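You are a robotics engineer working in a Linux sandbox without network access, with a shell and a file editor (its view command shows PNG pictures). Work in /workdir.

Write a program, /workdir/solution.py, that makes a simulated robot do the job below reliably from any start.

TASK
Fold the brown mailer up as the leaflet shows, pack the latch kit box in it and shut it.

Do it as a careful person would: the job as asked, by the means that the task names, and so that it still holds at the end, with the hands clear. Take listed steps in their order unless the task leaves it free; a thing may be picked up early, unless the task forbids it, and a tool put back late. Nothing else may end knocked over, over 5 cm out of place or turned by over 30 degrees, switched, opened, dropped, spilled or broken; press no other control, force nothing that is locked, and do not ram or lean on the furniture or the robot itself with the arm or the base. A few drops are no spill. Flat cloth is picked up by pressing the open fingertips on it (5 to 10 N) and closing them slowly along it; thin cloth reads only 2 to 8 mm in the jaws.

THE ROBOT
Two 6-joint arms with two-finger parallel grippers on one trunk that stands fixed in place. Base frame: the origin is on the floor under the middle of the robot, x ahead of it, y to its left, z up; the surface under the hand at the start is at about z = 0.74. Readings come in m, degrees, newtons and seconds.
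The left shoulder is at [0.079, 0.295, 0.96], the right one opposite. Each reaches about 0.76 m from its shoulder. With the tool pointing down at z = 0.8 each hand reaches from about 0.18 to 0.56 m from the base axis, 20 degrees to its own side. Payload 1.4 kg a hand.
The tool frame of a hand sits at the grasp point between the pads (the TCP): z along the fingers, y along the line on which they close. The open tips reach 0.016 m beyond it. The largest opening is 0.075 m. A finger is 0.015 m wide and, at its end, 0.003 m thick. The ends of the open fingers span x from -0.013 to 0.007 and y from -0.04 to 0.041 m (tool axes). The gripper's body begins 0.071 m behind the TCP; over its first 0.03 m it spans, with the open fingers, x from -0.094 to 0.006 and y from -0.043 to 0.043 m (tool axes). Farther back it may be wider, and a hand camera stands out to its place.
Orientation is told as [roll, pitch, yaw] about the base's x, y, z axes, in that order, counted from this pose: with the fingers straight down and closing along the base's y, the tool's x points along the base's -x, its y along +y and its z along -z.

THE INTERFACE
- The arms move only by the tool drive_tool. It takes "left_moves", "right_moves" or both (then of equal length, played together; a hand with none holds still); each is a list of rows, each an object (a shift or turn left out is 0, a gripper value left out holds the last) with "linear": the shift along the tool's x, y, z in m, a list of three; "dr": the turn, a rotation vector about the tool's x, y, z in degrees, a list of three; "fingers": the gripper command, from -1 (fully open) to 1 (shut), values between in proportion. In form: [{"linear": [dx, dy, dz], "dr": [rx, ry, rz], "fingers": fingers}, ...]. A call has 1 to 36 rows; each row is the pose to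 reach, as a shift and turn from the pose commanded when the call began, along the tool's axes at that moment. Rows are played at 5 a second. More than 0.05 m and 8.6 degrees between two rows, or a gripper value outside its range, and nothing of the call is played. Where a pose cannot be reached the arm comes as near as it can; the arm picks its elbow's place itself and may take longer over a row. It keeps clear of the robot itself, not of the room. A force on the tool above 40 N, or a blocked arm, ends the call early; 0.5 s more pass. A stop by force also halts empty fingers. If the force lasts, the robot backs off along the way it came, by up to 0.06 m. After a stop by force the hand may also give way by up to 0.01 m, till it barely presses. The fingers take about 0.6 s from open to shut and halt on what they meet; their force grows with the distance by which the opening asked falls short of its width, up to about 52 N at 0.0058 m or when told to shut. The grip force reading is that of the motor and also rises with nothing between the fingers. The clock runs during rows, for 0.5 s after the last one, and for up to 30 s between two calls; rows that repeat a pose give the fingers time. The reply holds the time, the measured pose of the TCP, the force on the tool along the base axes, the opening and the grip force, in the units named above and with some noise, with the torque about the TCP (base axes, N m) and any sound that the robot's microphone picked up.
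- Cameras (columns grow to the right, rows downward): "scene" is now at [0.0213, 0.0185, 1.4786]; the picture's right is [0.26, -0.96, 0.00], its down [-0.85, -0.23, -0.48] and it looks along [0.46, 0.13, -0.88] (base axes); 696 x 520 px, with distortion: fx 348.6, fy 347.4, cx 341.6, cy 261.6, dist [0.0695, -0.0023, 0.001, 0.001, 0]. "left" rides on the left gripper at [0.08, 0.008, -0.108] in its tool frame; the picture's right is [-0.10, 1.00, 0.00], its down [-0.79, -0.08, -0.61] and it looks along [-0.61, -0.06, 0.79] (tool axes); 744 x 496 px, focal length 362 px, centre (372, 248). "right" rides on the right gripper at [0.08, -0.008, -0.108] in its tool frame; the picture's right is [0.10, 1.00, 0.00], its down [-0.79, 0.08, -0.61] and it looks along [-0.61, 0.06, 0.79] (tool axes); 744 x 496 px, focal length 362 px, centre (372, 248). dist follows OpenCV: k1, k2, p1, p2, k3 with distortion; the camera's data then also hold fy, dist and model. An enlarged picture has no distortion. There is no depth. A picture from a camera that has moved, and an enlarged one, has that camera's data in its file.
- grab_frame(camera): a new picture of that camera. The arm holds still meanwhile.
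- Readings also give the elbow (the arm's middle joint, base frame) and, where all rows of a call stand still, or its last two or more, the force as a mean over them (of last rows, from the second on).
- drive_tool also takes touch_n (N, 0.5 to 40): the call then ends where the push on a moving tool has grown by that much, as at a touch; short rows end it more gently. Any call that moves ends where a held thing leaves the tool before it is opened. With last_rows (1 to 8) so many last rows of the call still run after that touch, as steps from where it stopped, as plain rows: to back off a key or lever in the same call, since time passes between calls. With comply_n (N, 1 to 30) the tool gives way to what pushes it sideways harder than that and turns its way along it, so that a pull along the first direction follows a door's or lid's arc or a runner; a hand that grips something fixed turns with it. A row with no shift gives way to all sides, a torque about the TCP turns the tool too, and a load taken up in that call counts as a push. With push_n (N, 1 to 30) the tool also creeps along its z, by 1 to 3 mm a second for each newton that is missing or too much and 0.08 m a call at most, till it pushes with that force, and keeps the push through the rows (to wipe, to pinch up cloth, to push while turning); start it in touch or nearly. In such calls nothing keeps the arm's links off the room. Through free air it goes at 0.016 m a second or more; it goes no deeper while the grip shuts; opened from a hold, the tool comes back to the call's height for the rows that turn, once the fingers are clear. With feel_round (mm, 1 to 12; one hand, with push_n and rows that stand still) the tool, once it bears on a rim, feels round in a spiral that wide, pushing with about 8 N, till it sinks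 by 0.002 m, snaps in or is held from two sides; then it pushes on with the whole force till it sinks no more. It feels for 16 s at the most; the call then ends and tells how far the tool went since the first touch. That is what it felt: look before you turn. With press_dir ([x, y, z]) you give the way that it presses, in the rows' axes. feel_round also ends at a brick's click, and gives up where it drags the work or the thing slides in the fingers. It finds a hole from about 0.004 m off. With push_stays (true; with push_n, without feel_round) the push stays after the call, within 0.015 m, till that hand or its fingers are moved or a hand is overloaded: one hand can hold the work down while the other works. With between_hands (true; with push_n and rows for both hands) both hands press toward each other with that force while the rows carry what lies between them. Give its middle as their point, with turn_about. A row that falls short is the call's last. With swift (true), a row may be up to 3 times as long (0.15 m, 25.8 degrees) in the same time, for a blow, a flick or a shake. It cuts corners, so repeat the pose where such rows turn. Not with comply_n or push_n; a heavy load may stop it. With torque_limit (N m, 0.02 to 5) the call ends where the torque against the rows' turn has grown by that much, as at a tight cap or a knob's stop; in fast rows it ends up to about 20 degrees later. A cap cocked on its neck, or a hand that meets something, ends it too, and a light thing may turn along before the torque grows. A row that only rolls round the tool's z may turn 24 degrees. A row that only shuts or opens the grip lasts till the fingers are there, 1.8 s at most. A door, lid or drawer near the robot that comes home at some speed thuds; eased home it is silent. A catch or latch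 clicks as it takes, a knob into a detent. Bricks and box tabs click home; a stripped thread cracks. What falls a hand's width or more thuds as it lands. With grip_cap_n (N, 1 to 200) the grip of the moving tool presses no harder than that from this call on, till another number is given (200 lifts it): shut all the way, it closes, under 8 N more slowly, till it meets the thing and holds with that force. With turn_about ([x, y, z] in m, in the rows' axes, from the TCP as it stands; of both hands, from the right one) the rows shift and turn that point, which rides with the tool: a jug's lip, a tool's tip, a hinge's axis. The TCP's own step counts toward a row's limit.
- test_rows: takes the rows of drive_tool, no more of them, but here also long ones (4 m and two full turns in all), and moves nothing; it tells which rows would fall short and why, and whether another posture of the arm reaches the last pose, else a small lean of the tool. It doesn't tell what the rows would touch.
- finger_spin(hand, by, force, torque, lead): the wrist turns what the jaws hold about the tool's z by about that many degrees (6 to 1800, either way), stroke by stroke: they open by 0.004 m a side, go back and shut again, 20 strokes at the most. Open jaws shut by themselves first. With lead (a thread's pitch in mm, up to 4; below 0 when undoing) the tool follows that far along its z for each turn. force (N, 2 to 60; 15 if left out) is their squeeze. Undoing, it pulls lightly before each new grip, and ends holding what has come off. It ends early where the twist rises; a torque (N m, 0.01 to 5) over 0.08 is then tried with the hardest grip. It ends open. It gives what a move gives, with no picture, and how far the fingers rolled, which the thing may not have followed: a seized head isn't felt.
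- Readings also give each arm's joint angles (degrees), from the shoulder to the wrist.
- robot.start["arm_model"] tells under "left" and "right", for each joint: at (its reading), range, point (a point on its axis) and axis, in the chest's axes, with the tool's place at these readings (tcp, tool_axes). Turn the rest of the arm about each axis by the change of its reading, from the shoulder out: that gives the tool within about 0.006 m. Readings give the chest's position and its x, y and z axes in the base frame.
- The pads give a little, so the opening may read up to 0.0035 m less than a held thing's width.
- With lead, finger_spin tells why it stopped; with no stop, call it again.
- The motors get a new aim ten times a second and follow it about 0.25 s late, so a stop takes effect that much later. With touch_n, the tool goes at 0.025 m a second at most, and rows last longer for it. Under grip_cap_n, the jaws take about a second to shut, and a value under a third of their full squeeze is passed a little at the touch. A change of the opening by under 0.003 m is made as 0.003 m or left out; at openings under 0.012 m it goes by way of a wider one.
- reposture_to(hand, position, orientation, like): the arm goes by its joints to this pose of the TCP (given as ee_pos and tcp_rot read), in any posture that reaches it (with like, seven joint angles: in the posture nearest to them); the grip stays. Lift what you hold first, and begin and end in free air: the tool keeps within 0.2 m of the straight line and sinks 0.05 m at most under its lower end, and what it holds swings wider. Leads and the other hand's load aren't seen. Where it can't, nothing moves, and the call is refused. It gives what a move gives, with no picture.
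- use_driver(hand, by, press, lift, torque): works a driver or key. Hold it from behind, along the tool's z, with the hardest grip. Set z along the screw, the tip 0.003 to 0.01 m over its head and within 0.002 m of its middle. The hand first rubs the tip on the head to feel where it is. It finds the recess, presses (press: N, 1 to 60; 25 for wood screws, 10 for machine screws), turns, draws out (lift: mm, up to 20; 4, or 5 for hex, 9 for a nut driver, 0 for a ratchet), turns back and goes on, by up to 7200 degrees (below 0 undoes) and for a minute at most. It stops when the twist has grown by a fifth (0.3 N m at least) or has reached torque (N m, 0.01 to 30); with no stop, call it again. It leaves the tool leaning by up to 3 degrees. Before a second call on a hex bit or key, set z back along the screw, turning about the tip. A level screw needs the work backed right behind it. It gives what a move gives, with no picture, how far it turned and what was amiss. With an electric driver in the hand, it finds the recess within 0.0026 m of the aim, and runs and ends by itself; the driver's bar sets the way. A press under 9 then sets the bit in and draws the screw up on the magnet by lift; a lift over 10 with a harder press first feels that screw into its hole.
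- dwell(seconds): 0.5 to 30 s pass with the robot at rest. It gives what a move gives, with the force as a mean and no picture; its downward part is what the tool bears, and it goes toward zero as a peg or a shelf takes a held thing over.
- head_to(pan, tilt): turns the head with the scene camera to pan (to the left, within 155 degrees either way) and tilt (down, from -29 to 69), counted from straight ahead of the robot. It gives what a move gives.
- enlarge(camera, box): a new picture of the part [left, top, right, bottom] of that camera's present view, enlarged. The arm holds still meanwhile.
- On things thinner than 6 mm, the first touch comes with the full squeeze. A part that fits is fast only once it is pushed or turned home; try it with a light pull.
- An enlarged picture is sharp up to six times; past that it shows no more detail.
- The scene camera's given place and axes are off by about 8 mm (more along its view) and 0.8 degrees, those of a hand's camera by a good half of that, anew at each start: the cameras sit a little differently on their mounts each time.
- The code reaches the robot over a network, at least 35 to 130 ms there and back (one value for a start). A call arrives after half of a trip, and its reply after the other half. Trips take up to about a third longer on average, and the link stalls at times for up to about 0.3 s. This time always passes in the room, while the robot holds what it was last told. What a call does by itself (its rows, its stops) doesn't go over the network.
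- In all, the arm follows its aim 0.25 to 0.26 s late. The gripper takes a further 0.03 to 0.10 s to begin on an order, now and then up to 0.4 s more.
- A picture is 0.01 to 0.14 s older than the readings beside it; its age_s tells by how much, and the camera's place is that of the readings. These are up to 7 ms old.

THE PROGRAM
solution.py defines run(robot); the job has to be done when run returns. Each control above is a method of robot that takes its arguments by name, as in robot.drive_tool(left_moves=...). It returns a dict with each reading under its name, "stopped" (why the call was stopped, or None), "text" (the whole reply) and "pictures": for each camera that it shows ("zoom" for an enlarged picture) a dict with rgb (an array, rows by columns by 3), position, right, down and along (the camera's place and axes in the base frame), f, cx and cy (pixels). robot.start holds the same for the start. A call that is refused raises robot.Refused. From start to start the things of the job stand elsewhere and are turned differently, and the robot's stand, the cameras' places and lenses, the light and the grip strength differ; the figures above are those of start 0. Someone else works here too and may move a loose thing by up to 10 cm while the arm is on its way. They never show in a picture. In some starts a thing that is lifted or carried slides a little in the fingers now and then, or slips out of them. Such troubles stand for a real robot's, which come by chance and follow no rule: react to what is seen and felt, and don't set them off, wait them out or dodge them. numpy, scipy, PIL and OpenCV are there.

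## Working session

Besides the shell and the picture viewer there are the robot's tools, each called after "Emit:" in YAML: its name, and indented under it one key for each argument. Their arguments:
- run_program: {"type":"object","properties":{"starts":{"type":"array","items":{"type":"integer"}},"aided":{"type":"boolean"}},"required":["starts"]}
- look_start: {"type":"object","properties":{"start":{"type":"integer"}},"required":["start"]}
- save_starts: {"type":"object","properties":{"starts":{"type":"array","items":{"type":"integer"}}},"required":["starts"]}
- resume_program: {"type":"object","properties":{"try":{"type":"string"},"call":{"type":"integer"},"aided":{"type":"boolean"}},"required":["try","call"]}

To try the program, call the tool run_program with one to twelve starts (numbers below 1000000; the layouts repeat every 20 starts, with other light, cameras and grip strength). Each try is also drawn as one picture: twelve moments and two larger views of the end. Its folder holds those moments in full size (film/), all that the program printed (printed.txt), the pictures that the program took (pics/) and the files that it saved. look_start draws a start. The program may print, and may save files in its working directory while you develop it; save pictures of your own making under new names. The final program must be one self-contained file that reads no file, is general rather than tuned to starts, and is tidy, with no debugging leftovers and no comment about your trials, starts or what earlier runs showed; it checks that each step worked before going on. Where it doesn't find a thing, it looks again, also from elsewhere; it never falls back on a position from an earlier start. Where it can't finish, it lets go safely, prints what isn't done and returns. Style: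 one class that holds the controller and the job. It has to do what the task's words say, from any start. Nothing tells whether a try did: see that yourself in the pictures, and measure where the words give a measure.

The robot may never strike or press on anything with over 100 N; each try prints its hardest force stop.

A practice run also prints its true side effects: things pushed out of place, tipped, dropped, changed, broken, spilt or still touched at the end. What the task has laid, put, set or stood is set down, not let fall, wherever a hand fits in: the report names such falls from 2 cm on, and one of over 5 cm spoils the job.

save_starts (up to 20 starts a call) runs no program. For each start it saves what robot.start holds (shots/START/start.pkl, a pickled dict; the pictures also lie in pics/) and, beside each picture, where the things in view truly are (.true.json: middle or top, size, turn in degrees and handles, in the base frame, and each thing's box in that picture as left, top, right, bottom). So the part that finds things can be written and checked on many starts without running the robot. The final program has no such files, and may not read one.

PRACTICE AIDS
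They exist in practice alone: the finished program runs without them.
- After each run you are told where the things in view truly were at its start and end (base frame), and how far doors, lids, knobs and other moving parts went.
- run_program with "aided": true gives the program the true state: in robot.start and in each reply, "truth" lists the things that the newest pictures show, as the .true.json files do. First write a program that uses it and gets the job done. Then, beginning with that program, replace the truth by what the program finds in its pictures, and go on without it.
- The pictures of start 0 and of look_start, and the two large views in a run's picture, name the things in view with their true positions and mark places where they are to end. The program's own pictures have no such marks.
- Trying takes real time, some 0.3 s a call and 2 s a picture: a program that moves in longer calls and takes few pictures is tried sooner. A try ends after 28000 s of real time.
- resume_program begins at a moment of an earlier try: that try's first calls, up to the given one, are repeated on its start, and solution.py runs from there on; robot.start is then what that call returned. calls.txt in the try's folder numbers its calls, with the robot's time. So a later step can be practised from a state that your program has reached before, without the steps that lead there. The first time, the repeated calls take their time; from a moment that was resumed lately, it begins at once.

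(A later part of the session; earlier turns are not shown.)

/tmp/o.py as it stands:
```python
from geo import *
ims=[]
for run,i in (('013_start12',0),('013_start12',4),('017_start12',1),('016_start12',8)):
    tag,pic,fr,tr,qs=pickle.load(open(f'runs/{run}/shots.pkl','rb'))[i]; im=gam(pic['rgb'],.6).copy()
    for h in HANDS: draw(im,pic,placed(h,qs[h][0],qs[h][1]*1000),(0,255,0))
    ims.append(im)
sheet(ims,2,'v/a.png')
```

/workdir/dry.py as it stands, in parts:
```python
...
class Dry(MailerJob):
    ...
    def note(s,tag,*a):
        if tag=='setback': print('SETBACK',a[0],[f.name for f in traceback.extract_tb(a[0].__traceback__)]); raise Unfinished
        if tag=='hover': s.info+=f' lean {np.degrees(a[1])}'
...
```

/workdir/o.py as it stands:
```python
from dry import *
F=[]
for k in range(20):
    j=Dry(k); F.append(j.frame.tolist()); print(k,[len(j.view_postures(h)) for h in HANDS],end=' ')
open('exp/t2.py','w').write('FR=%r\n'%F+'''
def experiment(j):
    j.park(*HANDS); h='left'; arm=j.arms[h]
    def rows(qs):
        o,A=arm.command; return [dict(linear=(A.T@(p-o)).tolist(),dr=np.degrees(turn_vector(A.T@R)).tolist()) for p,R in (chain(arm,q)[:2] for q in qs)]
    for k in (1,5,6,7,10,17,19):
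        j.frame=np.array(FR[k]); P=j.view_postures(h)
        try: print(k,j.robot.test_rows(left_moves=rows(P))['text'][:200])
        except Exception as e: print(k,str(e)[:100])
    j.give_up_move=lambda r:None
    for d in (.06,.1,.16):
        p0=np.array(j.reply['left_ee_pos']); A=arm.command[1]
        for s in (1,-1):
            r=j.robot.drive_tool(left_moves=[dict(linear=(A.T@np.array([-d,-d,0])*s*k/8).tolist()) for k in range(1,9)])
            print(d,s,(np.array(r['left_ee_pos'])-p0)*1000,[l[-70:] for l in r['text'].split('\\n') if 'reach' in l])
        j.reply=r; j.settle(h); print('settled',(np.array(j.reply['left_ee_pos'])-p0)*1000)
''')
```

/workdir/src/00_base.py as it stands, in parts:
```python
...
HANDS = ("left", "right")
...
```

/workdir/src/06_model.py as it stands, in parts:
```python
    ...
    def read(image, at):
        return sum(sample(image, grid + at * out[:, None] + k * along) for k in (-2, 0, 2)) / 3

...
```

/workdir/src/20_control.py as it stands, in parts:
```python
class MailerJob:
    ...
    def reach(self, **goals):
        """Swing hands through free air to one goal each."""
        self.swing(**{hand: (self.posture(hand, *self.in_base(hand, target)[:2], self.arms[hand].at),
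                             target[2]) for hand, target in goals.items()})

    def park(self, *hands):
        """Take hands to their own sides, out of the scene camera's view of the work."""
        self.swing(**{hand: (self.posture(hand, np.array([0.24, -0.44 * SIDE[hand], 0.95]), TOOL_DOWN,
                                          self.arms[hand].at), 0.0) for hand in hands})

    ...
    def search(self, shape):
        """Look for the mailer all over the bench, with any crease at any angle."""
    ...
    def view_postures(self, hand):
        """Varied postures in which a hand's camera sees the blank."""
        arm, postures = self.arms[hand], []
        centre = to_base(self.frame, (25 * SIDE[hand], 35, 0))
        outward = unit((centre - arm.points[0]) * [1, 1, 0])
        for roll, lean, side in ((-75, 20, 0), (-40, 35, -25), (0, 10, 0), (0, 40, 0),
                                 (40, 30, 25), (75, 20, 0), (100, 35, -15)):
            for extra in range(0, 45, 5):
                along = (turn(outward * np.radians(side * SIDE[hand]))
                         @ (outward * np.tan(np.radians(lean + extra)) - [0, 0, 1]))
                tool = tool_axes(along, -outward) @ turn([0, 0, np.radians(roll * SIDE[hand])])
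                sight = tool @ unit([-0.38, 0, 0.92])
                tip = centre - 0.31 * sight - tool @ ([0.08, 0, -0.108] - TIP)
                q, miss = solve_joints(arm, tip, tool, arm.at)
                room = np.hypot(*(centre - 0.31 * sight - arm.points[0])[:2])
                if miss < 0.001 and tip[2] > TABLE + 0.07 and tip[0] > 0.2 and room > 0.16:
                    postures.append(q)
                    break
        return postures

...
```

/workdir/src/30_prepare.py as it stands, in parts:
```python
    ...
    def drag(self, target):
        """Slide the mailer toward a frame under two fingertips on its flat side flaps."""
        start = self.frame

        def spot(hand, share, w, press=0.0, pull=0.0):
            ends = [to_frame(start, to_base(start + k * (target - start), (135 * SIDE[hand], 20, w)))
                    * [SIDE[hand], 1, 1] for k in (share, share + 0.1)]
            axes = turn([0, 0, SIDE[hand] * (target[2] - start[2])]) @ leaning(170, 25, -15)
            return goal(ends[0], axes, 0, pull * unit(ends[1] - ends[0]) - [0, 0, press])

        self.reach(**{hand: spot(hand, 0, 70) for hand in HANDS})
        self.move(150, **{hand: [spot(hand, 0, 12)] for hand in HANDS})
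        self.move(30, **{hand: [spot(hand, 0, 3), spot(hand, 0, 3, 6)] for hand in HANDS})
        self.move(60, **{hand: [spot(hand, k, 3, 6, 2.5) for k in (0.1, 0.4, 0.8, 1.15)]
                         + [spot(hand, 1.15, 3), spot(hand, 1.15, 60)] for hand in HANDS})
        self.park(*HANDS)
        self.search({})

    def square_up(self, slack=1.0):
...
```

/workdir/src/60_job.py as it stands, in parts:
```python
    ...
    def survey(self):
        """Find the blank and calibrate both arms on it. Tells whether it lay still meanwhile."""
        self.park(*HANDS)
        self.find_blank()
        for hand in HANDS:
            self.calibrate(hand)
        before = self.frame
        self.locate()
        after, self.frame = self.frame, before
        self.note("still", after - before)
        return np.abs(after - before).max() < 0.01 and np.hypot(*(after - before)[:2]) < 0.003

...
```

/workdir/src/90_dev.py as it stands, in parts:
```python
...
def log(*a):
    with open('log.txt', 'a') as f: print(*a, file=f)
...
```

Emit:
run_program:
  starts: [7]

```text
start 7: the program ran to its end; ended at 19 s after 17 calls; force stops 0; side effects: none; picture: runs/079_start7/film.png
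truly, at the start (base frame, m): brown mailer middle [0.33, 0.276, 0.741], turned -106.0 degrees; latch kit box middle [0.466, -0.005, 0.754], turned -45.0 degrees; brown mailer inside top [0.334, 0.275, 0.743], turned -106.0 degrees; brown mailer front wall middle [0.243, 0.301, 0.741], turned to 0.0 degrees (shut 90.0, open 0.0); brown mailer left front ear middle [0.276, 0.412, 0.741], turned to -0.0 degrees (shut 90.0, open 0.0); brown mailer left outer wall middle [0.364, 0.396, 0.741], turned to -0.0 degrees (shut 90.0, open 0.0); brown mailer left wall top middle [0.373, 0.43, 0.741], turned to 0.0 degrees (shut 90.0, open 0.0); brown mailer left back ear middle [0.447, 0.364, 0.741], turned to 0.0 degrees (shut 90.0, open 0.0); brown mailer back wall middle [0.417, 0.251, 0.741], turned to -0.0 degrees (shut 90.0, open 0.0); brown mailer left inner wall middle [0.383, 0.463, 0.741], turned to 0.0 degrees (shut 90.0, open 0.0); brown mailer right front ear middle [0.212, 0.189, 0.741], turned to -0.0 degrees (shut 90.0, open 0.0); brown mailer right outer wall middle [0.296, 0.156, 0.741], turned to -0.0 degrees (shut 90.0, open 0.0); brown mailer right back ear middle [0.384, 0.14, 0.741], turned to 0.0 degrees (shut 90.0, open 0.0); brown mailer right wall top middle [0.286, 0.122, 0.741], turned to 0.0 degrees (shut 90.0, open 0.0); brown mailer left lid wing middle [0.532, 0.329, 0.741], turned to 0.0 degrees (shut 90.0, open 0.0); brown mailer lid middle [0.503, 0.227, 0.741], turned to -0.0 degrees (shut 90.0, open 0.0)
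truly, at the end (base frame, m): brown mailer middle [0.33, 0.276, 0.741], turned -106.0 degrees; latch kit box middle [0.466, -0.005, 0.754], turned -45.0 degrees; brown mailer inside top [0.334, 0.275, 0.743], turned -106.0 degrees; brown mailer left front ear middle [0.276, 0.412, 0.741], turned to -0.0 degrees (shut 90.0, open 0.0); brown mailer left wall top middle [0.373, 0.43, 0.741], turned to 0.0 degrees (shut 90.0, open 0.0); brown mailer left outer wall middle [0.364, 0.396, 0.741], turned to -0.0 degrees (shut 90.0, open 0.0); brown mailer left inner wall middle [0.383, 0.463, 0.741], turned to 0.0 degrees (shut 90.0, open 0.0); brown mailer front wall middle [0.243, 0.301, 0.741], turned to 0.0 degrees (shut 90.0, open 0.0); brown mailer left back ear middle [0.447, 0.364, 0.741], turned to 0.0 degrees (shut 90.0, open 0.0); brown mailer right front ear middle [0.212, 0.189, 0.741], turned to -0.0 degrees (shut 90.0, open 0.0); brown mailer back wall middle [0.417, 0.251, 0.741], turned to -0.0 degrees (shut 90.0, open 0.0); ice chest middle [0.467, -0.68, 0.828], turned -90.0 degrees; brown mailer right outer wall middle [0.296, 0.156, 0.741], turned to -0.0 degrees (shut 90.0, open 0.0); brown mailer left lid wing middle [0.532, 0.329, 0.741], turned to 0.0 degrees (shut 90.0, open 0.0); brown mailer right wall top middle [0.286, 0.122, 0.741], turned to 0.0 degrees (shut 90.0, open 0.0); brown mailer right back ear middle [0.384, 0.14, 0.741], turned to 0.0 degrees (shut 90.0, open 0.0)
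truly, parts that move: brown mailer front wall turns from 90 (shut) to 0 (open) degrees: 0 at the start, 0 to 0 on the way, 0 at the end; brown mailer left front ear turns from 90 (shut) to 0 (open) degrees: -0 at the start, -0 to -0 on the way, -0 at the end; brown mailer left outer wall turns from 90 (shut) to 0 (open) degrees: -0 at the start, -0 to -0 on the way, -0 at the end; brown mailer left wall top turns from 90 (shut) to 0 (open) degrees: 0 at the start, 0 to 0 on the way, 0 at the end; brown mailer left back ear turns from 90 (shut) to 0 (open) degrees: 0 at the start, 0 to 0 on the way, 0 at the end; brown mailer back wall turns from 90 (shut) to 0 (open) degrees: -0 at the start, -0 to -0 on the way, -0 at the end; brown mailer left inner wall turns from 90 (shut) to 0 (open) degrees: 0 at the start, 0 to 0 on the way, 0 at the end; brown mailer right front ear turns from 90 (shut) to 0 (open) degrees: -0 at the start, -0 to -0 on the way, -0 at the end
1 every row is in reach
5 every row is in reach
6 every row is in reach
7 every row is in reach
10 every row is in reach
17 every row is in reach
19 every row is in reach
0.06 1 [-58.2 -57.9  -3.2] []
0.06 -1 [-6.5 -3.5 -3.6] []
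settled [-5.9 -3.3 -2.9]
0.1 1 [-93.2 -94.9   0.7] []
0.1 -1 [-2.   0.  -0.1] []
settled [-0.7  0.7 -0.6]
0.16 1 [-107.7 -112.4    1.2] ["the arm would meet the robot's body; short by 0.007 m and 0.0 degrees)"]
0.16 -1 [48.3 45.4  2.3] []
settled [4.1 4.8 1.8]
DONE
```

```bash
cd /workdir; export OMP_NUM_THREADS=1; python3 - <<'E'
s=open('src/20_control.py').read()
s=s.replace("for extra in range(0, 45, 5):","for extra in sorted(range(-45, 45, 5), key=abs):").replace("room > 0.16","room > 0.145")
open('src/20_control.py','w').write(s)
s=open('src/60_job.py').read()
s=s.replace('''        after, self.frame = self.frame, before
        self.note("still", after - before)
''','''        after = self.frame
        self.note("still", after - before)
        # What both arms seem to be off by is the scene camera's doing.
        shift = np.mean([arm.error[6:8] for arm in self.arms.values()], 0)
        for values in self.scene_error[:2], *(arm.error[6:8] for arm in self.arms.values()):
            values -= shift
        self.frame = before - [*shift, 0]
        self.note("blank")
''')
open('src/60_job.py','w').write(s)
s=open('src/30_prepare.py').read()
s=s.replace('''        self.park(*HANDS)
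        self.search({})
''','''        self.frame = start + 0.9 * (target - start)
        self.search({})
''').replace("spot(hand, 1.15, 60)]","spot(hand, 1.15, 70)]")
s=s.replace('''        self.reach(**{hand: spot(hand, 0, 70) for hand in HANDS})
''','''        self.reach(**{hand: spot(hand, 0, 70) for hand in HANDS})
''')
open('src/30_prepare.py','w').write(s)
E
python3 o.py; echo; cat > sum.py <<'E'
"""sum.py RUN [grep]: one line per step of each start of a batch"""
import sys,glob,re
for d in sorted(glob.glob('runs/%03d_*'%int(sys.argv[1])),key=lambda d:int(d.split('start')[1])):
    L=open(d+'/log.txt').read().split('\n')
    if len(sys.argv)>2:
        print(d[9:],*[l.strip()[:170] for l in L if re.search(sys.argv[2],l)],sep='\n  '); continue
    steps=[l for l in L if l.startswith('===')]; print(d[9:],steps[-1][4:50],'|',[l for l in L if l.startswith('[end')][:1])
    for l in L:
        if l.startswith('==='): k=l.split()[1]
        if re.search('SETBACK|STOPPED|retry',l): print('    ',k,l.strip()[:150])
E
python3 dry.py | cut -c1-150 | awk '!/\{\}/'
```

```text
0 [7, 7] 1 [7, 7] 2 [7, 7] 3 [7, 7] 4 [7, 7] 5 [7, 7] 6 [7, 7] 7 [7, 7] 8 [7, 7] 9 [7, 7] 10 [7, 7] 11 [7, 7] 12 [7, 7] 13 [7, 7] 14 [7, 7] 15 [7, 7] 16 [7, 7] 17 [7, 7] 18 [7, 7] 19 [7, 7] 
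1821 313  7 7 lean [0. 0.] 7 7 lean [ 0. -0.] {'fold_flap/reach left': 6, 'split roll_side/reach': 1.0, 'fold_flap/reach right': 9, 'fold_flap right':
5 [ 37.   25.3 -64. ] [  51.6   -6.6 -153. ]  7 7 lean [-0.  -6.7] 7 7 {'clear_kit/take_kit/reach right': 2, 'set_up/square_up/drag/reach right': 3}
6 [ 33.1  20.8 -55. ] [ 46.9  -5.6 -29. ]  7 7 lean [0. 0.] 7 7 {'split survey/calibrate': 1.0}
```

Emit:
run_program:
  starts: [1,2,3,4,5,6,7,8,9,10]
  aided: true

```text
start 1: the program ran to its end; ended at 814 s after 467 calls; force stops 0; side effects: none; picture: runs/080_start1/film.png
truly, at the start (base frame, m): brown mailer middle [0.339, 0.136, 0.741], turned -118.0 degrees; latch kit box middle [0.332, -0.182, 0.754], turned 139.0 degrees; brown mailer inside top [0.343, 0.134, 0.743], turned -118.0 degrees; brown mailer left front ear middle [0.316, 0.281, 0.741], turned to -0.0 degrees (shut 90.0, open 0.0); brown mailer front wall middle [0.26, 0.179, 0.741], turned to 0.0 degrees (shut 90.0, open 0.0); brown mailer left outer wall middle [0.398, 0.246, 0.741], turned to -0.0 degrees (shut 90.0, open 0.0); brown mailer left wall top middle [0.415, 0.277, 0.741], turned to 0.0 degrees (shut 90.0, open 0.0); brown mailer left inner wall middle [0.431, 0.307, 0.741], turned to 0.0 degrees (shut 90.0, open 0.0); brown mailer left back ear middle [0.473, 0.196, 0.741], turned to 0.0 degrees (shut 90.0, open 0.0); brown mailer right inner wall middle [0.247, -0.035, 0.741], turned to 0.0 degrees (shut 90.0, open 0.0); brown mailer right back ear middle [0.363, -0.008, 0.741], turned to 0.0 degrees (shut 90.0, open 0.0); brown mailer back wall middle [0.419, 0.093, 0.741], turned to -0.0 degrees (shut 90.0, open 0.0); brown mailer right wall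 top middle [0.263, -0.005, 0.741], turned to 0.0 degrees (shut 90.0, open 0.0); brown mailer right outer wall middle [0.28, 0.026, 0.741], turned to -0.0 degrees (shut 90.0, open 0.0); brown mailer right front ear middle [0.206, 0.076, 0.741], turned to -0.0 degrees (shut 90.0, open 0.0); brown mailer right lid wing middle [0.448, -0.042, 0.741], turned to 0.0 degrees (shut 90.0, open 0.0)
truly, at the end (base frame, m): brown mailer middle [0.407, 0.031, 0.741], turned -92.0 degrees; latch kit box middle [0.408, 0.028, 0.757], turned 87.0 degrees; brown mailer inside top [0.411, 0.03, 0.743], turned -92.0 degrees; brown mailer left front ear middle [0.376, 0.122, 0.774], turned to 89.5 degrees (shut 90.0, open 0.0); brown mailer left wall top middle [0.411, 0.121, 0.805], turned to 78.7 degrees (shut 90.0, open 0.0); brown mailer left lid wing middle [0.475, 0.133, 0.863], turned to 9.0 degrees (shut 90.0, open 0.0); brown mailer left outer wall middle [0.411, 0.124, 0.773], turned to 89.6 degrees (shut 90.0, open 0.0); brown mailer left inner wall middle [0.411, 0.117, 0.775], turned to 100.5 degrees (shut 90.0, open 0.0); brown mailer left back ear middle [0.446, 0.119, 0.774], turned to 89.5 degrees (shut 90.0, open 0.0); brown mailer right lid wing middle [0.471, -0.077, 0.862], turned to -2.8 degrees (shut 90.0, open 0.0); brown mailer right wall top middle [0.404, -0.059, 0.806], turned to 69.5 degrees (shut 90.0, open 0.0); brown mailer right front ear middle [0.369, -0.058, 0.774], turned to 89.5 degrees (shut 90.0, open 0.0)
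truly, parts that move: brown mailer left front ear turns from 90 (shut) to 0 (open) degrees: -0 at the start, -18 to 151 on the way, 89.5 at the end; brown mailer front wall turns from 90 (shut) to 0 (open) degrees: 0 at the start, 0 to 142.8 on the way, 85.8 at the end; brown mailer left outer wall turns from 90 (shut) to 0 (open) degrees: -0 at the start, -0.6 to 90.6 on the way, 89.6 at the end; brown mailer left wall top turns from 90 (shut) to 0 (open) degrees: 0 at the start, 0 to 90.9 on the way, 78.7 at the end; brown mailer left inner wall turns from 90 (shut) to 0 (open) degrees: 0 at the start, 0 to 101.6 on the way, 100.5 at the end; brown mailer left back ear turns from 90 (shut) to 0 (open) degrees: 0 at the start, -5.6 to 142.1 on the way, 89.5 at the end; brown mailer right inner wall turns from 90 (shut) to 0 (open) degrees: 0 at the start, -0.1 to 109.5 on the way, 108.9 at the end; brown mailer right back ear turns from 90 (shut) to 0 (open) degrees: 0 at the start, -5.6 to 142.8 on the way, 89.5 at the end
retry 1 the kit box could not be set aside
retry 3 the front wall is not up
setback 3 a pose was out of reach
retry 3 the front wall is not up
setback 9 stopped in row 2 (left hand): the held thing left the tool; the commanded pose is now the measured one
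setback 10 stopped in row 2 (right hand): the held thing left the tool; the commanded pose is now the measured one
setback 11 stopped in row 10 (right hand): the held thing left the tool; the commanded pose is now the measured one
retry 11 the kit box is not packed
UNFINISHED the kit box was not found

start 2: the program ran to its end; ended at 769 s after 425 calls; force stops 0; side effects: spares mailer lid is still touched; spares mailer right dust is still touched; picture: runs/080_start2/film.png
truly, at the start (base frame, m): brown mailer middle [0.313, 0.126, 0.741], turned -106.0 degrees; latch kit box middle [0.363, -0.219, 0.754], turned -92.0 degrees; brown mailer inside top [0.317, 0.125, 0.743], turned -106.0 degrees; brown mailer left outer wall middle [0.348, 0.246, 0.741], turned to -0.0 degrees (shut 90.0, open 0.0); brown mailer left wall top middle [0.358, 0.279, 0.741], turned to 0.0 degrees (shut 90.0, open 0.0); brown mailer left back ear middle [0.431, 0.212, 0.741], turned to 0.0 degrees (shut 90.0, open 0.0); brown mailer back wall middle [0.4, 0.1, 0.741], turned to -0.0 degrees (shut 90.0, open 0.0); brown mailer left front ear middle [0.26, 0.262, 0.741], turned to -0.0 degrees (shut 90.0, open 0.0); brown mailer left inner wall middle [0.367, 0.312, 0.741], turned to 0.0 degrees (shut 90.0, open 0.0); brown mailer front wall middle [0.226, 0.151, 0.741], turned to 0.0 degrees (shut 90.0, open 0.0); brown mailer right inner wall middle [0.258, -0.06, 0.741], turned to 0.0 degrees (shut 90.0, open 0.0); brown mailer right wall top middle [0.268, -0.028, 0.741], turned to 0.0 degrees (shut 90.0, open 0.0); brown mailer right outer wall middle [0.278, 0.006, 0.741], turned to -0.0 degrees (shut 90.0, open 0.0); brown mailer left lid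 wing middle [0.515, 0.176, 0.741], turned to 0.0 degrees (shut 90.0, open 0.0); brown mailer right back ear middle [0.366, -0.011, 0.741], turned to 0.0 degrees (shut 90.0, open 0.0); brown mailer lid middle [0.485, 0.076, 0.741], turned to -0.0 degrees (shut 90.0, open 0.0)
truly, at the end (base frame, m): brown mailer middle [0.413, 0.037, 0.742], turned -90.0 degrees; latch kit box middle [0.557, -0.222, 0.754], turned -118.0 degrees; brown mailer inside top [0.417, 0.037, 0.743], turned -90.0 degrees; brown mailer right lid wing middle [0.479, -0.068, 0.862], turned to -0.6 degrees (shut 90.0, open 0.0); brown mailer lid middle [0.479, 0.037, 0.862], turned to 3.5 degrees (shut 90.0, open 0.0); brown mailer left inner wall middle [0.413, 0.182, 0.787], turned to 60.0 degrees (shut 90.0, open 0.0); brown mailer right back ear middle [0.448, -0.054, 0.774], turned to 87.5 degrees (shut 90.0, open 0.0); brown mailer tuck flap middle [0.481, 0.037, 0.947], turned to -0.0 degrees (shut 90.0, open 0.0); brown mailer back wall middle [0.475, 0.037, 0.773], turned to 85.2 degrees (shut 90.0, open 0.0); brown mailer left wall top middle [0.413, 0.194, 0.757], turned to 45.1 degrees (shut 90.0, open 0.0); brown mailer left lid wing middle [0.475, 0.142, 0.862], turned to 9.0 degrees (shut 90.0, open 0.0); brown mailer left front ear middle [0.378, 0.128, 0.774], turned to 86.8 degrees (shut 90.0, open 0.0); brown mailer right front ear middle [0.378, -0.055, 0.773], turned to 84.5 degrees (shut 90.0, open 0.0); brown mailer left outer wall middle [0.413, 0.161, 0.748], turned to 11.0 degrees (shut 90.0, open 0.0); brown mailer left back ear middle [0.453, 0.142, 0.773], turned to 54.1 degrees (shut 90.0, open 0.0); brown mailer right outer wall middle [0.413, -0.088, 0.742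], turned to 0.2 degrees (shut 90.0, open 0.0)
truly, parts that move: brown mailer left outer wall turns from 90 (shut) to 0 (open) degrees: -0 at the start, -0.5 to 90.6 on the way, 11 at the end; brown mailer left wall top turns from 90 (shut) to 0 (open) degrees: 0 at the start, 0 to 92.7 on the way, 45.1 at the end; brown mailer left back ear turns from 90 (shut) to 0 (open) degrees: 0 at the start, -6 to 141.9 on the way, 54.1 at the end; brown mailer back wall turns from 90 (shut) to 0 (open) degrees: -0 at the start, -0.1 to 110.9 on the way, 85.2 at the end; brown mailer left front ear turns from 90 (shut) to 0 (open) degrees: -0 at the start, -19.7 to 151.8 on the way, 86.8 at the end; brown mailer left inner wall turns from 90 (shut) to 0 (open) degrees: 0 at the start, -0.1 to 109.3 on the way, 60 at the end; brown mailer front wall turns from 90 (shut) to 0 (open) degrees: 0 at the start, 0 to 143.5 on the way, 85.9 at the end; brown mailer right inner wall turns from 90 (shut) to 0 (open) degrees: 0 at the start, 0 to 2 on the way, 0.7 at the end
setback 9 stopped in row 8 (left hand): the held thing left the tool; the commanded pose is now the measured one
retry 9 the left side wall is not rolled in
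retry 9 the left side wall is not rolled in
retry 9 the left side wall is not rolled in
retry 9 the left side wall is not rolled in
UNFINISHED the left side wall is not rolled in

start 3: the program ran to its end; ended at 498 s after 338 calls; force stops 0; side effects: none; picture: runs/080_start3/film.png
truly, at the start (base frame, m): brown mailer middle [0.416, 0.082, 0.741], turned -129.0 degrees; latch kit box middle [0.387, -0.187, 0.754], turned 91.0 degrees; brown mailer inside top [0.419, 0.079, 0.743], turned -129.0 degrees; brown mailer front wall middle [0.346, 0.139, 0.741], turned to 0.0 degrees (shut 90.0, open 0.0); brown mailer right front ear middle [0.274, 0.048, 0.741], turned to -0.0 degrees (shut 90.0, open 0.0); brown mailer right inner wall middle [0.293, -0.069, 0.741], turned to 0.0 degrees (shut 90.0, open 0.0); brown mailer right back ear middle [0.412, -0.065, 0.741], turned to 0.0 degrees (shut 90.0, open 0.0); brown mailer right wall top middle [0.315, -0.042, 0.741], turned to 0.0 degrees (shut 90.0, open 0.0); brown mailer right lid wing middle [0.489, -0.114, 0.741], turned to 0.0 degrees (shut 90.0, open 0.0); brown mailer left front ear middle [0.421, 0.228, 0.741], turned to -0.0 degrees (shut 90.0, open 0.0); brown mailer right outer wall middle [0.337, -0.015, 0.741], turned to -0.0 degrees (shut 90.0, open 0.0); brown mailer left outer wall middle [0.495, 0.179, 0.741], turned to -0.0 degrees (shut 90.0, open 0.0); brown mailer back wall middle [0.487, 0.024, 0.741], turned to -0.0 degrees (shut 90.0, open 0.0); brown mailer left wall top middle [0.517, 0.206, 0.741], turned to 0.0 degrees (shut 90.0, open 0.0); brown mailer lid middle [0.555, -0.032, 0.741], turned to -0.0 degrees (shut 90.0, open 0.0); brown mailer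 left back ear middle [0.559, 0.115, 0.741], turned to 0.0 degrees (shut 90.0, open 0.0)
truly, at the end (base frame, m): brown mailer middle [0.367, 0.029, 0.742], turned -94.0 degrees; latch kit box middle [0.548, -0.232, 0.754], turned 59.0 degrees; brown mailer inside top [0.371, 0.029, 0.743], turned -94.0 degrees; brown mailer left inner wall middle [0.379, 0.223, 0.742], turned to 0.0 degrees (shut 90.0, open 0.0); brown mailer left wall top middle [0.376, 0.188, 0.742], turned to 0.6 degrees (shut 90.0, open 0.0); brown mailer left front ear middle [0.285, 0.15, 0.742], turned to 0.2 degrees (shut 90.0, open 0.0); brown mailer right inner wall middle [0.355, -0.165, 0.742], turned to -0.0 degrees (shut 90.0, open 0.0); brown mailer left outer wall middle [0.374, 0.154, 0.741], turned to -0.0 degrees (shut 90.0, open 0.0); brown mailer right wall top middle [0.357, -0.131, 0.742], turned to 0.4 degrees (shut 90.0, open 0.0); brown mailer right front ear middle [0.27, -0.082, 0.742], turned to 0.0 degrees (shut 90.0, open 0.0); brown mailer right outer wall middle [0.359, -0.096, 0.741], turned to -0.0 degrees (shut 90.0, open 0.0); brown mailer left back ear middle [0.463, 0.139, 0.742], turned to 0.2 degrees (shut 90.0, open 0.0); ice chest middle [0.467, -0.78, 0.828], turned -90.0 degrees
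truly, parts that move: brown mailer front wall turns from 90 (shut) to 0 (open) degrees: 0 at the start, 0 to 0.1 on the way, 0.1 at the end; brown mailer right front ear turns from 90 (shut) to 0 (open) degrees: -0 at the start, -0 to 0.1 on the way, 0 at the end; brown mailer right inner wall turns from 90 (shut) to 0 (open) degrees: 0 at the start, 0 to 0 on the way, -0 at the end; brown mailer right back ear turns from 90 (shut) to 0 (open) degrees: 0 at the start, 0 to 0.1 on the way, 0.1 at the end; brown mailer right wall top turns from 90 (shut) to 0 (open) degrees: 0 at the start, 0 to 0.4 on the way, 0.4 at the end; brown mailer right lid wing turns from 90 (shut) to 0 (open) degrees: 0 at the start, 0 to 0.1 on the way, 0.1 at the end; brown mailer left front ear turns from 90 (shut) to 0 (open) degrees: -0 at the start, -0 to 0.2 on the way, 0.2 at the end; brown mailer right outer wall turns from 90 (shut) to 0 (open) degrees: -0 at the start, -0 to -0 on the way, -0 at the end
setback 2 the mailer did not slide to its place
retry 2 the blank could not be squared up
setback 2 the mailer did not slide to its place
retry 2 the blank could not be squared up
setback 2 the mailer did not slide to its place
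retry 2 the blank could not be squared up
setback 2 the mailer did not slide to its place
retry 2 the blank could not be squared up
setback 2 the mailer did not slide to its place
UNFINISHED the blank could not be squared up

start 4: the program ran to its end; ended at 612 s after 327 calls; force stops 0; side effects: spares mailer lid is still touched; picture: runs/080_start4/film.png
truly, at the start (base frame, m): brown mailer middle [0.409, 0.23, 0.741], turned -115.0 degrees; latch kit box middle [0.471, -0.062, 0.754], turned -18.0 degrees; brown mailer inside top [0.412, 0.228, 0.743], turned -115.0 degrees; brown mailer front wall middle [0.327, 0.267, 0.741], turned to 0.0 degrees (shut 90.0, open 0.0); brown mailer left front ear middle [0.377, 0.372, 0.741], turned to -0.0 degrees (shut 90.0, open 0.0); brown mailer right front ear middle [0.279, 0.162, 0.741], turned to -0.0 degrees (shut 90.0, open 0.0); brown mailer left outer wall middle [0.461, 0.343, 0.741], turned to -0.0 degrees (shut 90.0, open 0.0); brown mailer right outer wall middle [0.356, 0.116, 0.741], turned to -0.0 degrees (shut 90.0, open 0.0); brown mailer back wall middle [0.491, 0.191, 0.741], turned to -0.0 degrees (shut 90.0, open 0.0); brown mailer left wall top middle [0.476, 0.375, 0.741], turned to 0.0 degrees (shut 90.0, open 0.0); brown mailer right wall top middle [0.341, 0.085, 0.741], turned to 0.0 degrees (shut 90.0, open 0.0); brown mailer left back ear middle [0.538, 0.298, 0.741], turned to 0.0 degrees (shut 90.0, open 0.0); brown mailer left inner wall middle [0.49, 0.406, 0.741], turned to 0.0 degrees (shut 90.0, open 0.0); brown mailer right back ear middle [0.441, 0.087, 0.741], turned to 0.0 degrees (shut 90.0, open 0.0); brown mailer right inner wall middle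 [0.327, 0.053, 0.741], turned to 0.0 degrees (shut 90.0, open 0.0); brown mailer lid middle [0.571, 0.154, 0.741], turned to -0.0 degrees (shut 90.0, open 0.0)
truly, at the end (base frame, m): brown mailer middle [0.409, 0.027, 0.742], turned -92.0 degrees; latch kit box middle [0.535, -0.235, 0.754], turned 61.0 degrees; brown mailer inside top [0.413, 0.027, 0.743], turned -92.0 degrees; brown mailer right lid wing middle [0.469, -0.081, 0.862], turned to -0.8 degrees (shut 90.0, open 0.0); brown mailer left inner wall middle [0.416, 0.221, 0.742], turned to 0.0 degrees (shut 90.0, open 0.0); brown mailer left wall top middle [0.415, 0.187, 0.742], turned to 0.4 degrees (shut 90.0, open 0.0); brown mailer lid middle [0.473, 0.024, 0.862], turned to 2.3 degrees (shut 90.0, open 0.0); brown mailer left back ear middle [0.466, 0.14, 0.772], turned to 17.3 degrees (shut 90.0, open 0.0); brown mailer left outer wall middle [0.414, 0.152, 0.742], turned to 0.0 degrees (shut 90.0, open 0.0); brown mailer right back ear middle [0.44, -0.067, 0.773], turned to 83.3 degrees (shut 90.0, open 0.0); brown mailer tuck flap middle [0.475, 0.024, 0.947], turned to -0.6 degrees (shut 90.0, open 0.0); brown mailer left lid wing middle [0.474, 0.13, 0.863], turned to 8.3 degrees (shut 90.0, open 0.0); brown mailer left front ear middle [0.347, 0.146, 0.771], turned to -1.8 degrees (shut 90.0, open 0.0); brown mailer back wall middle [0.47, 0.025, 0.773], turned to 86.3 degrees (shut 90.0, open 0.0); brown mailer right front ear middle [0.365, -0.062, 0.777], turned to 88.2 degrees (shut 90.0, open 0.0); brown mailer right outer wall middle [0.404, -0.098, 0.742], turned to 0.1 degrees (shut 90.0, open 0.0)
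truly, parts that move: brown mailer front wall turns from 90 (shut) to 0 (open) degrees: 0 at the start, 0 to 142.1 on the way, 76.6 at the end; brown mailer left front ear turns from 90 (shut) to 0 (open) degrees: -0 at the start, -15.1 to 0.1 on the way, -1.8 at the end; brown mailer right front ear turns from 90 (shut) to 0 (open) degrees: -0 at the start, -15.1 to 148.2 on the way, 88.2 at the end; brown mailer left outer wall turns from 90 (shut) to 0 (open) degrees: -0 at the start, -0.4 to 2 on the way, 0 at the end; brown mailer right outer wall turns from 90 (shut) to 0 (open) degrees: -0 at the start, -0 to 2.6 on the way, 0.1 at the end; brown mailer back wall turns from 90 (shut) to 0 (open) degrees: -0 at the start, -0.2 to 110.3 on the way, 86.3 at the end; brown mailer left wall top turns from 90 (shut) to 0 (open) degrees: 0 at the start, 0 to 0.4 on the way, 0.4 at the end; brown mailer right wall top turns from 90 (shut) to 0 (open) degrees: 0 at the start, -1.1 to 4.3 on the way, -0.8 at the end
setback 7 the left arm does not reach its place
retry 7 a left ear is not folded in
retry 7 a left ear is not folded in
retry 7 a left ear is not folded in
retry 7 a left ear is not folded in
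UNFINISHED a left ear is not folded in

start 5: the program ran to its end; ended at 763 s after 437 calls; force stops 0; side effects: spares mailer lid is still touched; picture: runs/080_start5/film.png
truly, at the start (base frame, m): brown mailer middle [0.37, 0.253, 0.741], turned -64.0 degrees; latch kit box middle [0.516, -0.066, 0.754], turned -153.0 degrees; brown mailer inside top [0.374, 0.255, 0.743], turned -64.0 degrees; brown mailer left front ear middle [0.239, 0.317, 0.741], turned to -0.0 degrees (shut 90.0, open 0.0); brown mailer left outer wall middle [0.315, 0.365, 0.741], turned to -0.0 degrees (shut 90.0, open 0.0); brown mailer left wall top middle [0.299, 0.396, 0.741], turned to 0.0 degrees (shut 90.0, open 0.0); brown mailer left inner wall middle [0.284, 0.427, 0.741], turned to 0.0 degrees (shut 90.0, open 0.0); brown mailer front wall middle [0.29, 0.213, 0.741], turned to 0.0 degrees (shut 90.0, open 0.0); brown mailer left back ear middle [0.398, 0.397, 0.741], turned to 0.0 degrees (shut 90.0, open 0.0); brown mailer back wall middle [0.451, 0.293, 0.741], turned to -0.0 degrees (shut 90.0, open 0.0); brown mailer right front ear middle [0.342, 0.109, 0.741], turned to -0.0 degrees (shut 90.0, open 0.0); brown mailer left lid wing middle [0.485, 0.427, 0.741], turned to 0.0 degrees (shut 90.0, open 0.0); brown mailer right outer wall middle [0.426, 0.141, 0.741], turned to -0.0 degrees (shut 90.0, open 0.0); brown mailer lid middle [0.531, 0.333, 0.741], turned to -0.0 degrees (shut 90.0, open 0.0); brown mailer right back ear middle [0.502, 0.189, 0.741], turned to 0.0 degrees (shut 90.0, open 0.0); brown mailer right wall top middle [0.442, 0.11, 0.741], turned to 0.0 degrees (shut 90.0, open 0.0)
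truly, at the end (base frame, m): brown mailer middle [0.407, 0.027, 0.742], turned -92.0 degrees; latch kit box middle [0.541, -0.233, 0.754], turned -119.0 degrees; brown mailer inside top [0.411, 0.027, 0.743], turned -92.0 degrees; brown mailer right lid wing middle [0.467, -0.081, 0.862], turned to -0.6 degrees (shut 90.0, open 0.0); brown mailer lid middle [0.471, 0.024, 0.862], turned to -1.0 degrees (shut 90.0, open 0.0); brown mailer left inner wall middle [0.412, 0.169, 0.797], turned to 55.0 degrees (shut 90.0, open 0.0); brown mailer right back ear middle [0.437, -0.067, 0.773], turned to 85.3 degrees (shut 90.0, open 0.0); brown mailer tuck flap middle [0.475, 0.024, 0.947], turned to -0.0 degrees (shut 90.0, open 0.0); brown mailer left wall top middle [0.413, 0.181, 0.767], turned to 40.9 degrees (shut 90.0, open 0.0); brown mailer back wall middle [0.467, 0.024, 0.773], turned to 88.1 degrees (shut 90.0, open 0.0); brown mailer left lid wing middle [0.471, 0.129, 0.863], turned to 9.1 degrees (shut 90.0, open 0.0); brown mailer left front ear middle [0.375, 0.119, 0.774], turned to 88.4 degrees (shut 90.0, open 0.0); brown mailer left outer wall middle [0.412, 0.15, 0.753], turned to 20.4 degrees (shut 90.0, open 0.0); brown mailer right front ear middle [0.368, -0.064, 0.774], turned to 84.3 degrees (shut 90.0, open 0.0); brown mailer right outer wall middle [0.402, -0.098, 0.742], turned to 0.7 degrees (shut 90.0, open 0.0); brown mailer left back ear middle [0.444, 0.119, 0.773], turned to 81.7 degrees (shut 90.0, open 0.0)
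truly, parts that move: brown mailer left front ear turns from 90 (shut) to 0 (open) degrees: -0 at the start, -17.3 to 149.2 on the way, 88.4 at the end; brown mailer left outer wall turns from 90 (shut) to 0 (open) degrees: -0 at the start, -0.5 to 90.6 on the way, 20.4 at the end; brown mailer left wall top turns from 90 (shut) to 0 (open) degrees: 0 at the start, 0 to 89.6 on the way, 40.9 at the end; brown mailer left inner wall turns from 90 (shut) to 0 (open) degrees: 0 at the start, -0.1 to 111.1 on the way, 55 at the end; brown mailer front wall turns from 90 (shut) to 0 (open) degrees: 0 at the start, 0 to 142.6 on the way, 85.3 at the end; brown mailer left back ear turns from 90 (shut) to 0 (open) degrees: 0 at the start, -5.8 to 137.5 on the way, 81.7 at the end; brown mailer back wall turns from 90 (shut) to 0 (open) degrees: -0 at the start, -0.2 to 108.7 on the way, 88.1 at the end; brown mailer right front ear turns from 90 (shut) to 0 (open) degrees: -0 at the start, -17.3 to 142 on the way, 84.3 at the end
setback 9 stopped in row 8 (left hand): the held thing left the tool; the commanded pose is now the measured one
retry 9 the left side wall is not rolled in
retry 9 the left side wall is not rolled in
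retry 9 the left side wall is not rolled in
retry 9 the left side wall is not rolled in
UNFINISHED the left side wall is not rolled in

start 6: the program ran to its end; ended at 661 s after 376 calls; force stops 0; side effects: none; picture: runs/080_start6/film.png
truly, at the start (base frame, m): brown mailer middle [0.331, 0.208, 0.741], turned -55.0 degrees; latch kit box middle [0.469, -0.056, 0.754], turned -29.0 degrees; brown mailer inside top [0.334, 0.21, 0.743], turned -55.0 degrees; brown mailer back wall middle [0.405, 0.26, 0.741], turned to -0.0 degrees (shut 90.0, open 0.0); brown mailer left outer wall middle [0.259, 0.31, 0.741], turned to -0.0 degrees (shut 90.0, open 0.0); brown mailer left back ear middle [0.338, 0.354, 0.741], turned to 0.0 degrees (shut 90.0, open 0.0); brown mailer left wall top middle [0.239, 0.339, 0.741], turned to 0.0 degrees (shut 90.0, open 0.0); brown mailer front wall middle [0.257, 0.156, 0.741], turned to 0.0 degrees (shut 90.0, open 0.0); brown mailer left front ear middle [0.191, 0.252, 0.741], turned to -0.0 degrees (shut 90.0, open 0.0); brown mailer left inner wall middle [0.22, 0.367, 0.741], turned to 0.0 degrees (shut 90.0, open 0.0); brown mailer lid middle [0.478, 0.311, 0.741], turned to -0.0 degrees (shut 90.0, open 0.0); brown mailer left lid wing middle [0.418, 0.397, 0.741], turned to 0.0 degrees (shut 90.0, open 0.0); brown mailer right back ear middle [0.47, 0.164, 0.741], turned to 0.0 degrees (shut 90.0, open 0.0); brown mailer right outer wall middle [0.402, 0.105, 0.741], turned to -0.0 degrees (shut 90.0, open 0.0); brown mailer right front ear middle [0.324, 0.062, 0.741], turned to -0.0 degrees (shut 90.0, open 0.0); brown mailer right wall top middle [0.422, 0.077, 0.741], turned to 0.0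 degrees (shut 90.0, open 0.0)
truly, at the end (base frame, m): brown mailer middle [0.422, 0.032, 0.741], turned -89.0 degrees; latch kit box middle [0.422, 0.034, 0.757], turned 91.0 degrees; brown mailer inside top [0.426, 0.032, 0.743], turned -89.0 degrees; brown mailer left lid wing middle [0.476, 0.138, 0.863], turned to 8.1 degrees (shut 90.0, open 0.0); brown mailer left wall top middle [0.421, 0.122, 0.805], turned to 89.6 degrees (shut 90.0, open 0.0); brown mailer left front ear middle [0.387, 0.122, 0.773], turned to 89.5 degrees (shut 90.0, open 0.0); ice chest middle [0.467, -0.73, 0.828], turned -90.0 degrees; brown mailer left outer wall middle [0.421, 0.126, 0.773], turned to 89.6 degrees (shut 90.0, open 0.0); brown mailer left inner wall middle [0.421, 0.119, 0.774], turned to 89.8 degrees (shut 90.0, open 0.0); brown mailer left back ear middle [0.453, 0.123, 0.771], turned to 89.5 degrees (shut 90.0, open 0.0); brown mailer right wall top middle [0.423, -0.062, 0.806], turned to 62.3 degrees (shut 90.0, open 0.0); brown mailer right lid wing middle [0.482, -0.072, 0.863], turned to -0.9 degrees (shut 90.0, open 0.0)
truly, parts that move: brown mailer back wall turns from 90 (shut) to 0 (open) degrees: -0 at the start, -0 to 108.7 on the way, 90.4 at the end; brown mailer left outer wall turns from 90 (shut) to 0 (open) degrees: -0 at the start, -0.3 to 90.7 on the way, 89.6 at the end; brown mailer left back ear turns from 90 (shut) to 0 (open) degrees: 0 at the start, -5 to 144.7 on the way, 89.5 at the end; brown mailer left wall top turns from 90 (shut) to 0 (open) degrees: 0 at the start, 0 to 94.4 on the way, 89.6 at the end; brown mailer front wall turns from 90 (shut) to 0 (open) degrees: 0 at the start, 0 to 142.2 on the way, 87.7 at the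 end; brown mailer left front ear turns from 90 (shut) to 0 (open) degrees: -0 at the start, -16.1 to 144.8 on the way, 89.5 at the end; brown mailer left inner wall turns from 90 (shut) to 0 (open) degrees: 0 at the start, -0.1 to 109.3 on the way, 89.8 at the end; brown mailer lid turns from 90 (shut) to 0 (open) degrees: -0 at the start, -3.2 to 11.5 on the way, -0 at the end
setback 10 stopped in row 8 (right hand): the held thing left the tool; the commanded pose is now the measured one
UNFINISHED the kit box was not found

start 7: the program ran to its end; ended at 806 s after 438 calls; force stops 0; side effects: spares mailer lid is still touched; picture: runs/080_start7/film.png
truly, at the start (base frame, m): brown mailer middle [0.33, 0.276, 0.741], turned -106.0 degrees; latch kit box middle [0.466, -0.005, 0.754], turned -45.0 degrees; brown mailer inside top [0.334, 0.275, 0.743], turned -106.0 degrees; brown mailer front wall middle [0.243, 0.301, 0.741], turned to 0.0 degrees (shut 90.0, open 0.0); brown mailer left front ear middle [0.276, 0.412, 0.741], turned to -0.0 degrees (shut 90.0, open 0.0); brown mailer left outer wall middle [0.364, 0.396, 0.741], turned to -0.0 degrees (shut 90.0, open 0.0); brown mailer left wall top middle [0.373, 0.43, 0.741], turned to 0.0 degrees (shut 90.0, open 0.0); brown mailer left back ear middle [0.447, 0.364, 0.741], turned to 0.0 degrees (shut 90.0, open 0.0); brown mailer back wall middle [0.417, 0.251, 0.741], turned to -0.0 degrees (shut 90.0, open 0.0); brown mailer left inner wall middle [0.383, 0.463, 0.741], turned to 0.0 degrees (shut 90.0, open 0.0); brown mailer right front ear middle [0.212, 0.189, 0.741], turned to -0.0 degrees (shut 90.0, open 0.0); brown mailer right outer wall middle [0.296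, 0.156, 0.741], turned to -0.0 degrees (shut 90.0, open 0.0); brown mailer right back ear middle [0.384, 0.14, 0.741], turned to 0.0 degrees (shut 90.0, open 0.0); brown mailer right wall top middle [0.286, 0.122, 0.741], turned to 0.0 degrees (shut 90.0, open 0.0); brown mailer left lid wing middle [0.532, 0.329, 0.741], turned to 0.0 degrees (shut 90.0, open 0.0); brown mailer lid middle [0.503, 0.227, 0.741], turned to -0.0 degrees (shut 90.0, open 0.0)
truly, at the end (base frame, m): brown mailer middle [0.4, 0.026, 0.742], turned -91.0 degrees; latch kit box middle [0.535, -0.233, 0.754], turned -119.0 degrees; brown mailer inside top [0.404, 0.026, 0.743], turned -91.0 degrees; brown mailer right lid wing middle [0.461, -0.081, 0.863], turned to -0.4 degrees (shut 90.0, open 0.0); brown mailer lid middle [0.462, 0.025, 0.862], turned to -0.9 degrees (shut 90.0, open 0.0); brown mailer left inner wall middle [0.402, 0.172, 0.789], turned to 57.2 degrees (shut 90.0, open 0.0); brown mailer right back ear middle [0.432, -0.067, 0.772], turned to 85.2 degrees (shut 90.0, open 0.0); brown mailer tuck flap middle [0.465, 0.025, 0.947], turned to -0.0 degrees (shut 90.0, open 0.0); brown mailer back wall middle [0.46, 0.025, 0.773], turned to 88.9 degrees (shut 90.0, open 0.0); brown mailer left wall top middle [0.402, 0.182, 0.758], turned to 43.8 degrees (shut 90.0, open 0.0); brown mailer left lid wing middle [0.46, 0.13, 0.863], turned to 9.4 degrees (shut 90.0, open 0.0); brown mailer left front ear middle [0.366, 0.118, 0.774], turned to 86.5 degrees (shut 90.0, open 0.0); brown mailer right front ear middle [0.364, -0.065, 0.774], turned to 86.4 degrees (shut 90.0, open 0.0); brown mailer left outer wall middle [0.402, 0.15, 0.748], turned to 12.4 degrees (shut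 90.0, open 0.0); brown mailer right outer wall middle [0.398, -0.099, 0.742], turned to 0.7 degrees (shut 90.0, open 0.0); brown mailer left back ear middle [0.435, 0.119, 0.772], turned to 82.2 degrees (shut 90.0, open 0.0)
truly, parts that move: brown mailer front wall turns from 90 (shut) to 0 (open) degrees: 0 at the start, 0 to 143.1 on the way, 85.6 at the end; brown mailer left front ear turns from 90 (shut) to 0 (open) degrees: -0 at the start, -18.8 to 145 on the way, 86.5 at the end; brown mailer left outer wall turns from 90 (shut) to 0 (open) degrees: -0 at the start, -1.2 to 90.5 on the way, 12.4 at the end; brown mailer left wall top turns from 90 (shut) to 0 (open) degrees: 0 at the start, 0 to 91.7 on the way, 43.8 at the end; brown mailer left back ear turns from 90 (shut) to 0 (open) degrees: 0 at the start, -5.6 to 138.2 on the way, 82.2 at the end; brown mailer back wall turns from 90 (shut) to 0 (open) degrees: -0 at the start, -0 to 107.9 on the way, 88.9 at the end; brown mailer left inner wall turns from 90 (shut) to 0 (open) degrees: 0 at the start, 0 to 110 on the way, 57.2 at the end; brown mailer right front ear turns from 90 (shut) to 0 (open) degrees: -0 at the start, -18.8 to 145.6 on the way, 86.4 at the end
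setback 9 stopped in row 8 (left hand): the held thing left the tool; the commanded pose is now the measured one
retry 9 the left side wall is not rolled in
retry 9 the left side wall is not rolled in
retry 9 the left side wall is not rolled in
retry 9 the left side wall is not rolled in
UNFINISHED the left side wall is not rolled in

start 8: the program ran to its end; ended at 683 s after 361 calls; force stops 2, the hardest at 44 N; side effects: spares mailer lid is still touched; spares mailer right dust is still touched; spares mailer left side is still touched; spares mailer left inner is still touched; spares mailer left roll is still touched; picture: runs/080_start8/film.png
truly, at the start (base frame, m): brown mailer middle [0.363, 0.203, 0.741], turned -103.0 degrees; latch kit box middle [0.403, -0.169, 0.754], turned -32.0 degrees; brown mailer inside top [0.367, 0.202, 0.743], turned -103.0 degrees; brown mailer right inner wall middle [0.32, 0.013, 0.741], turned to 0.0 degrees (shut 90.0, open 0.0); brown mailer front wall middle [0.275, 0.222, 0.741], turned to 0.0 degrees (shut 90.0, open 0.0); brown mailer left front ear middle [0.301, 0.336, 0.741], turned to -0.0 degrees (shut 90.0, open 0.0); brown mailer right wall top middle [0.328, 0.047, 0.741], turned to 0.0 degrees (shut 90.0, open 0.0); brown mailer left outer wall middle [0.39, 0.325, 0.741], turned to -0.0 degrees (shut 90.0, open 0.0); brown mailer right outer wall middle [0.336, 0.081, 0.741], turned to -0.0 degrees (shut 90.0, open 0.0); brown mailer right front ear middle [0.25, 0.109, 0.741], turned to -0.0 degrees (shut 90.0, open 0.0); brown mailer left wall top middle [0.398, 0.359, 0.741], turned to 0.0 degrees (shut 90.0, open 0.0); brown mailer left inner wall middle [0.406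, 0.392, 0.741], turned to 0.0 degrees (shut 90.0, open 0.0); brown mailer right back ear middle [0.424, 0.07, 0.741], turned to 0.0 degrees (shut 90.0, open 0.0); brown mailer left back ear middle [0.476, 0.296, 0.741], turned to 0.0 degrees (shut 90.0, open 0.0); brown mailer back wall middle [0.451, 0.183, 0.741], turned to -0.0 degrees (shut 90.0, open 0.0); brown mailer right lid wing middle [0.516, 0.06, 0.741], turned to 0.0 degrees (shut 90.0, open 0.0)
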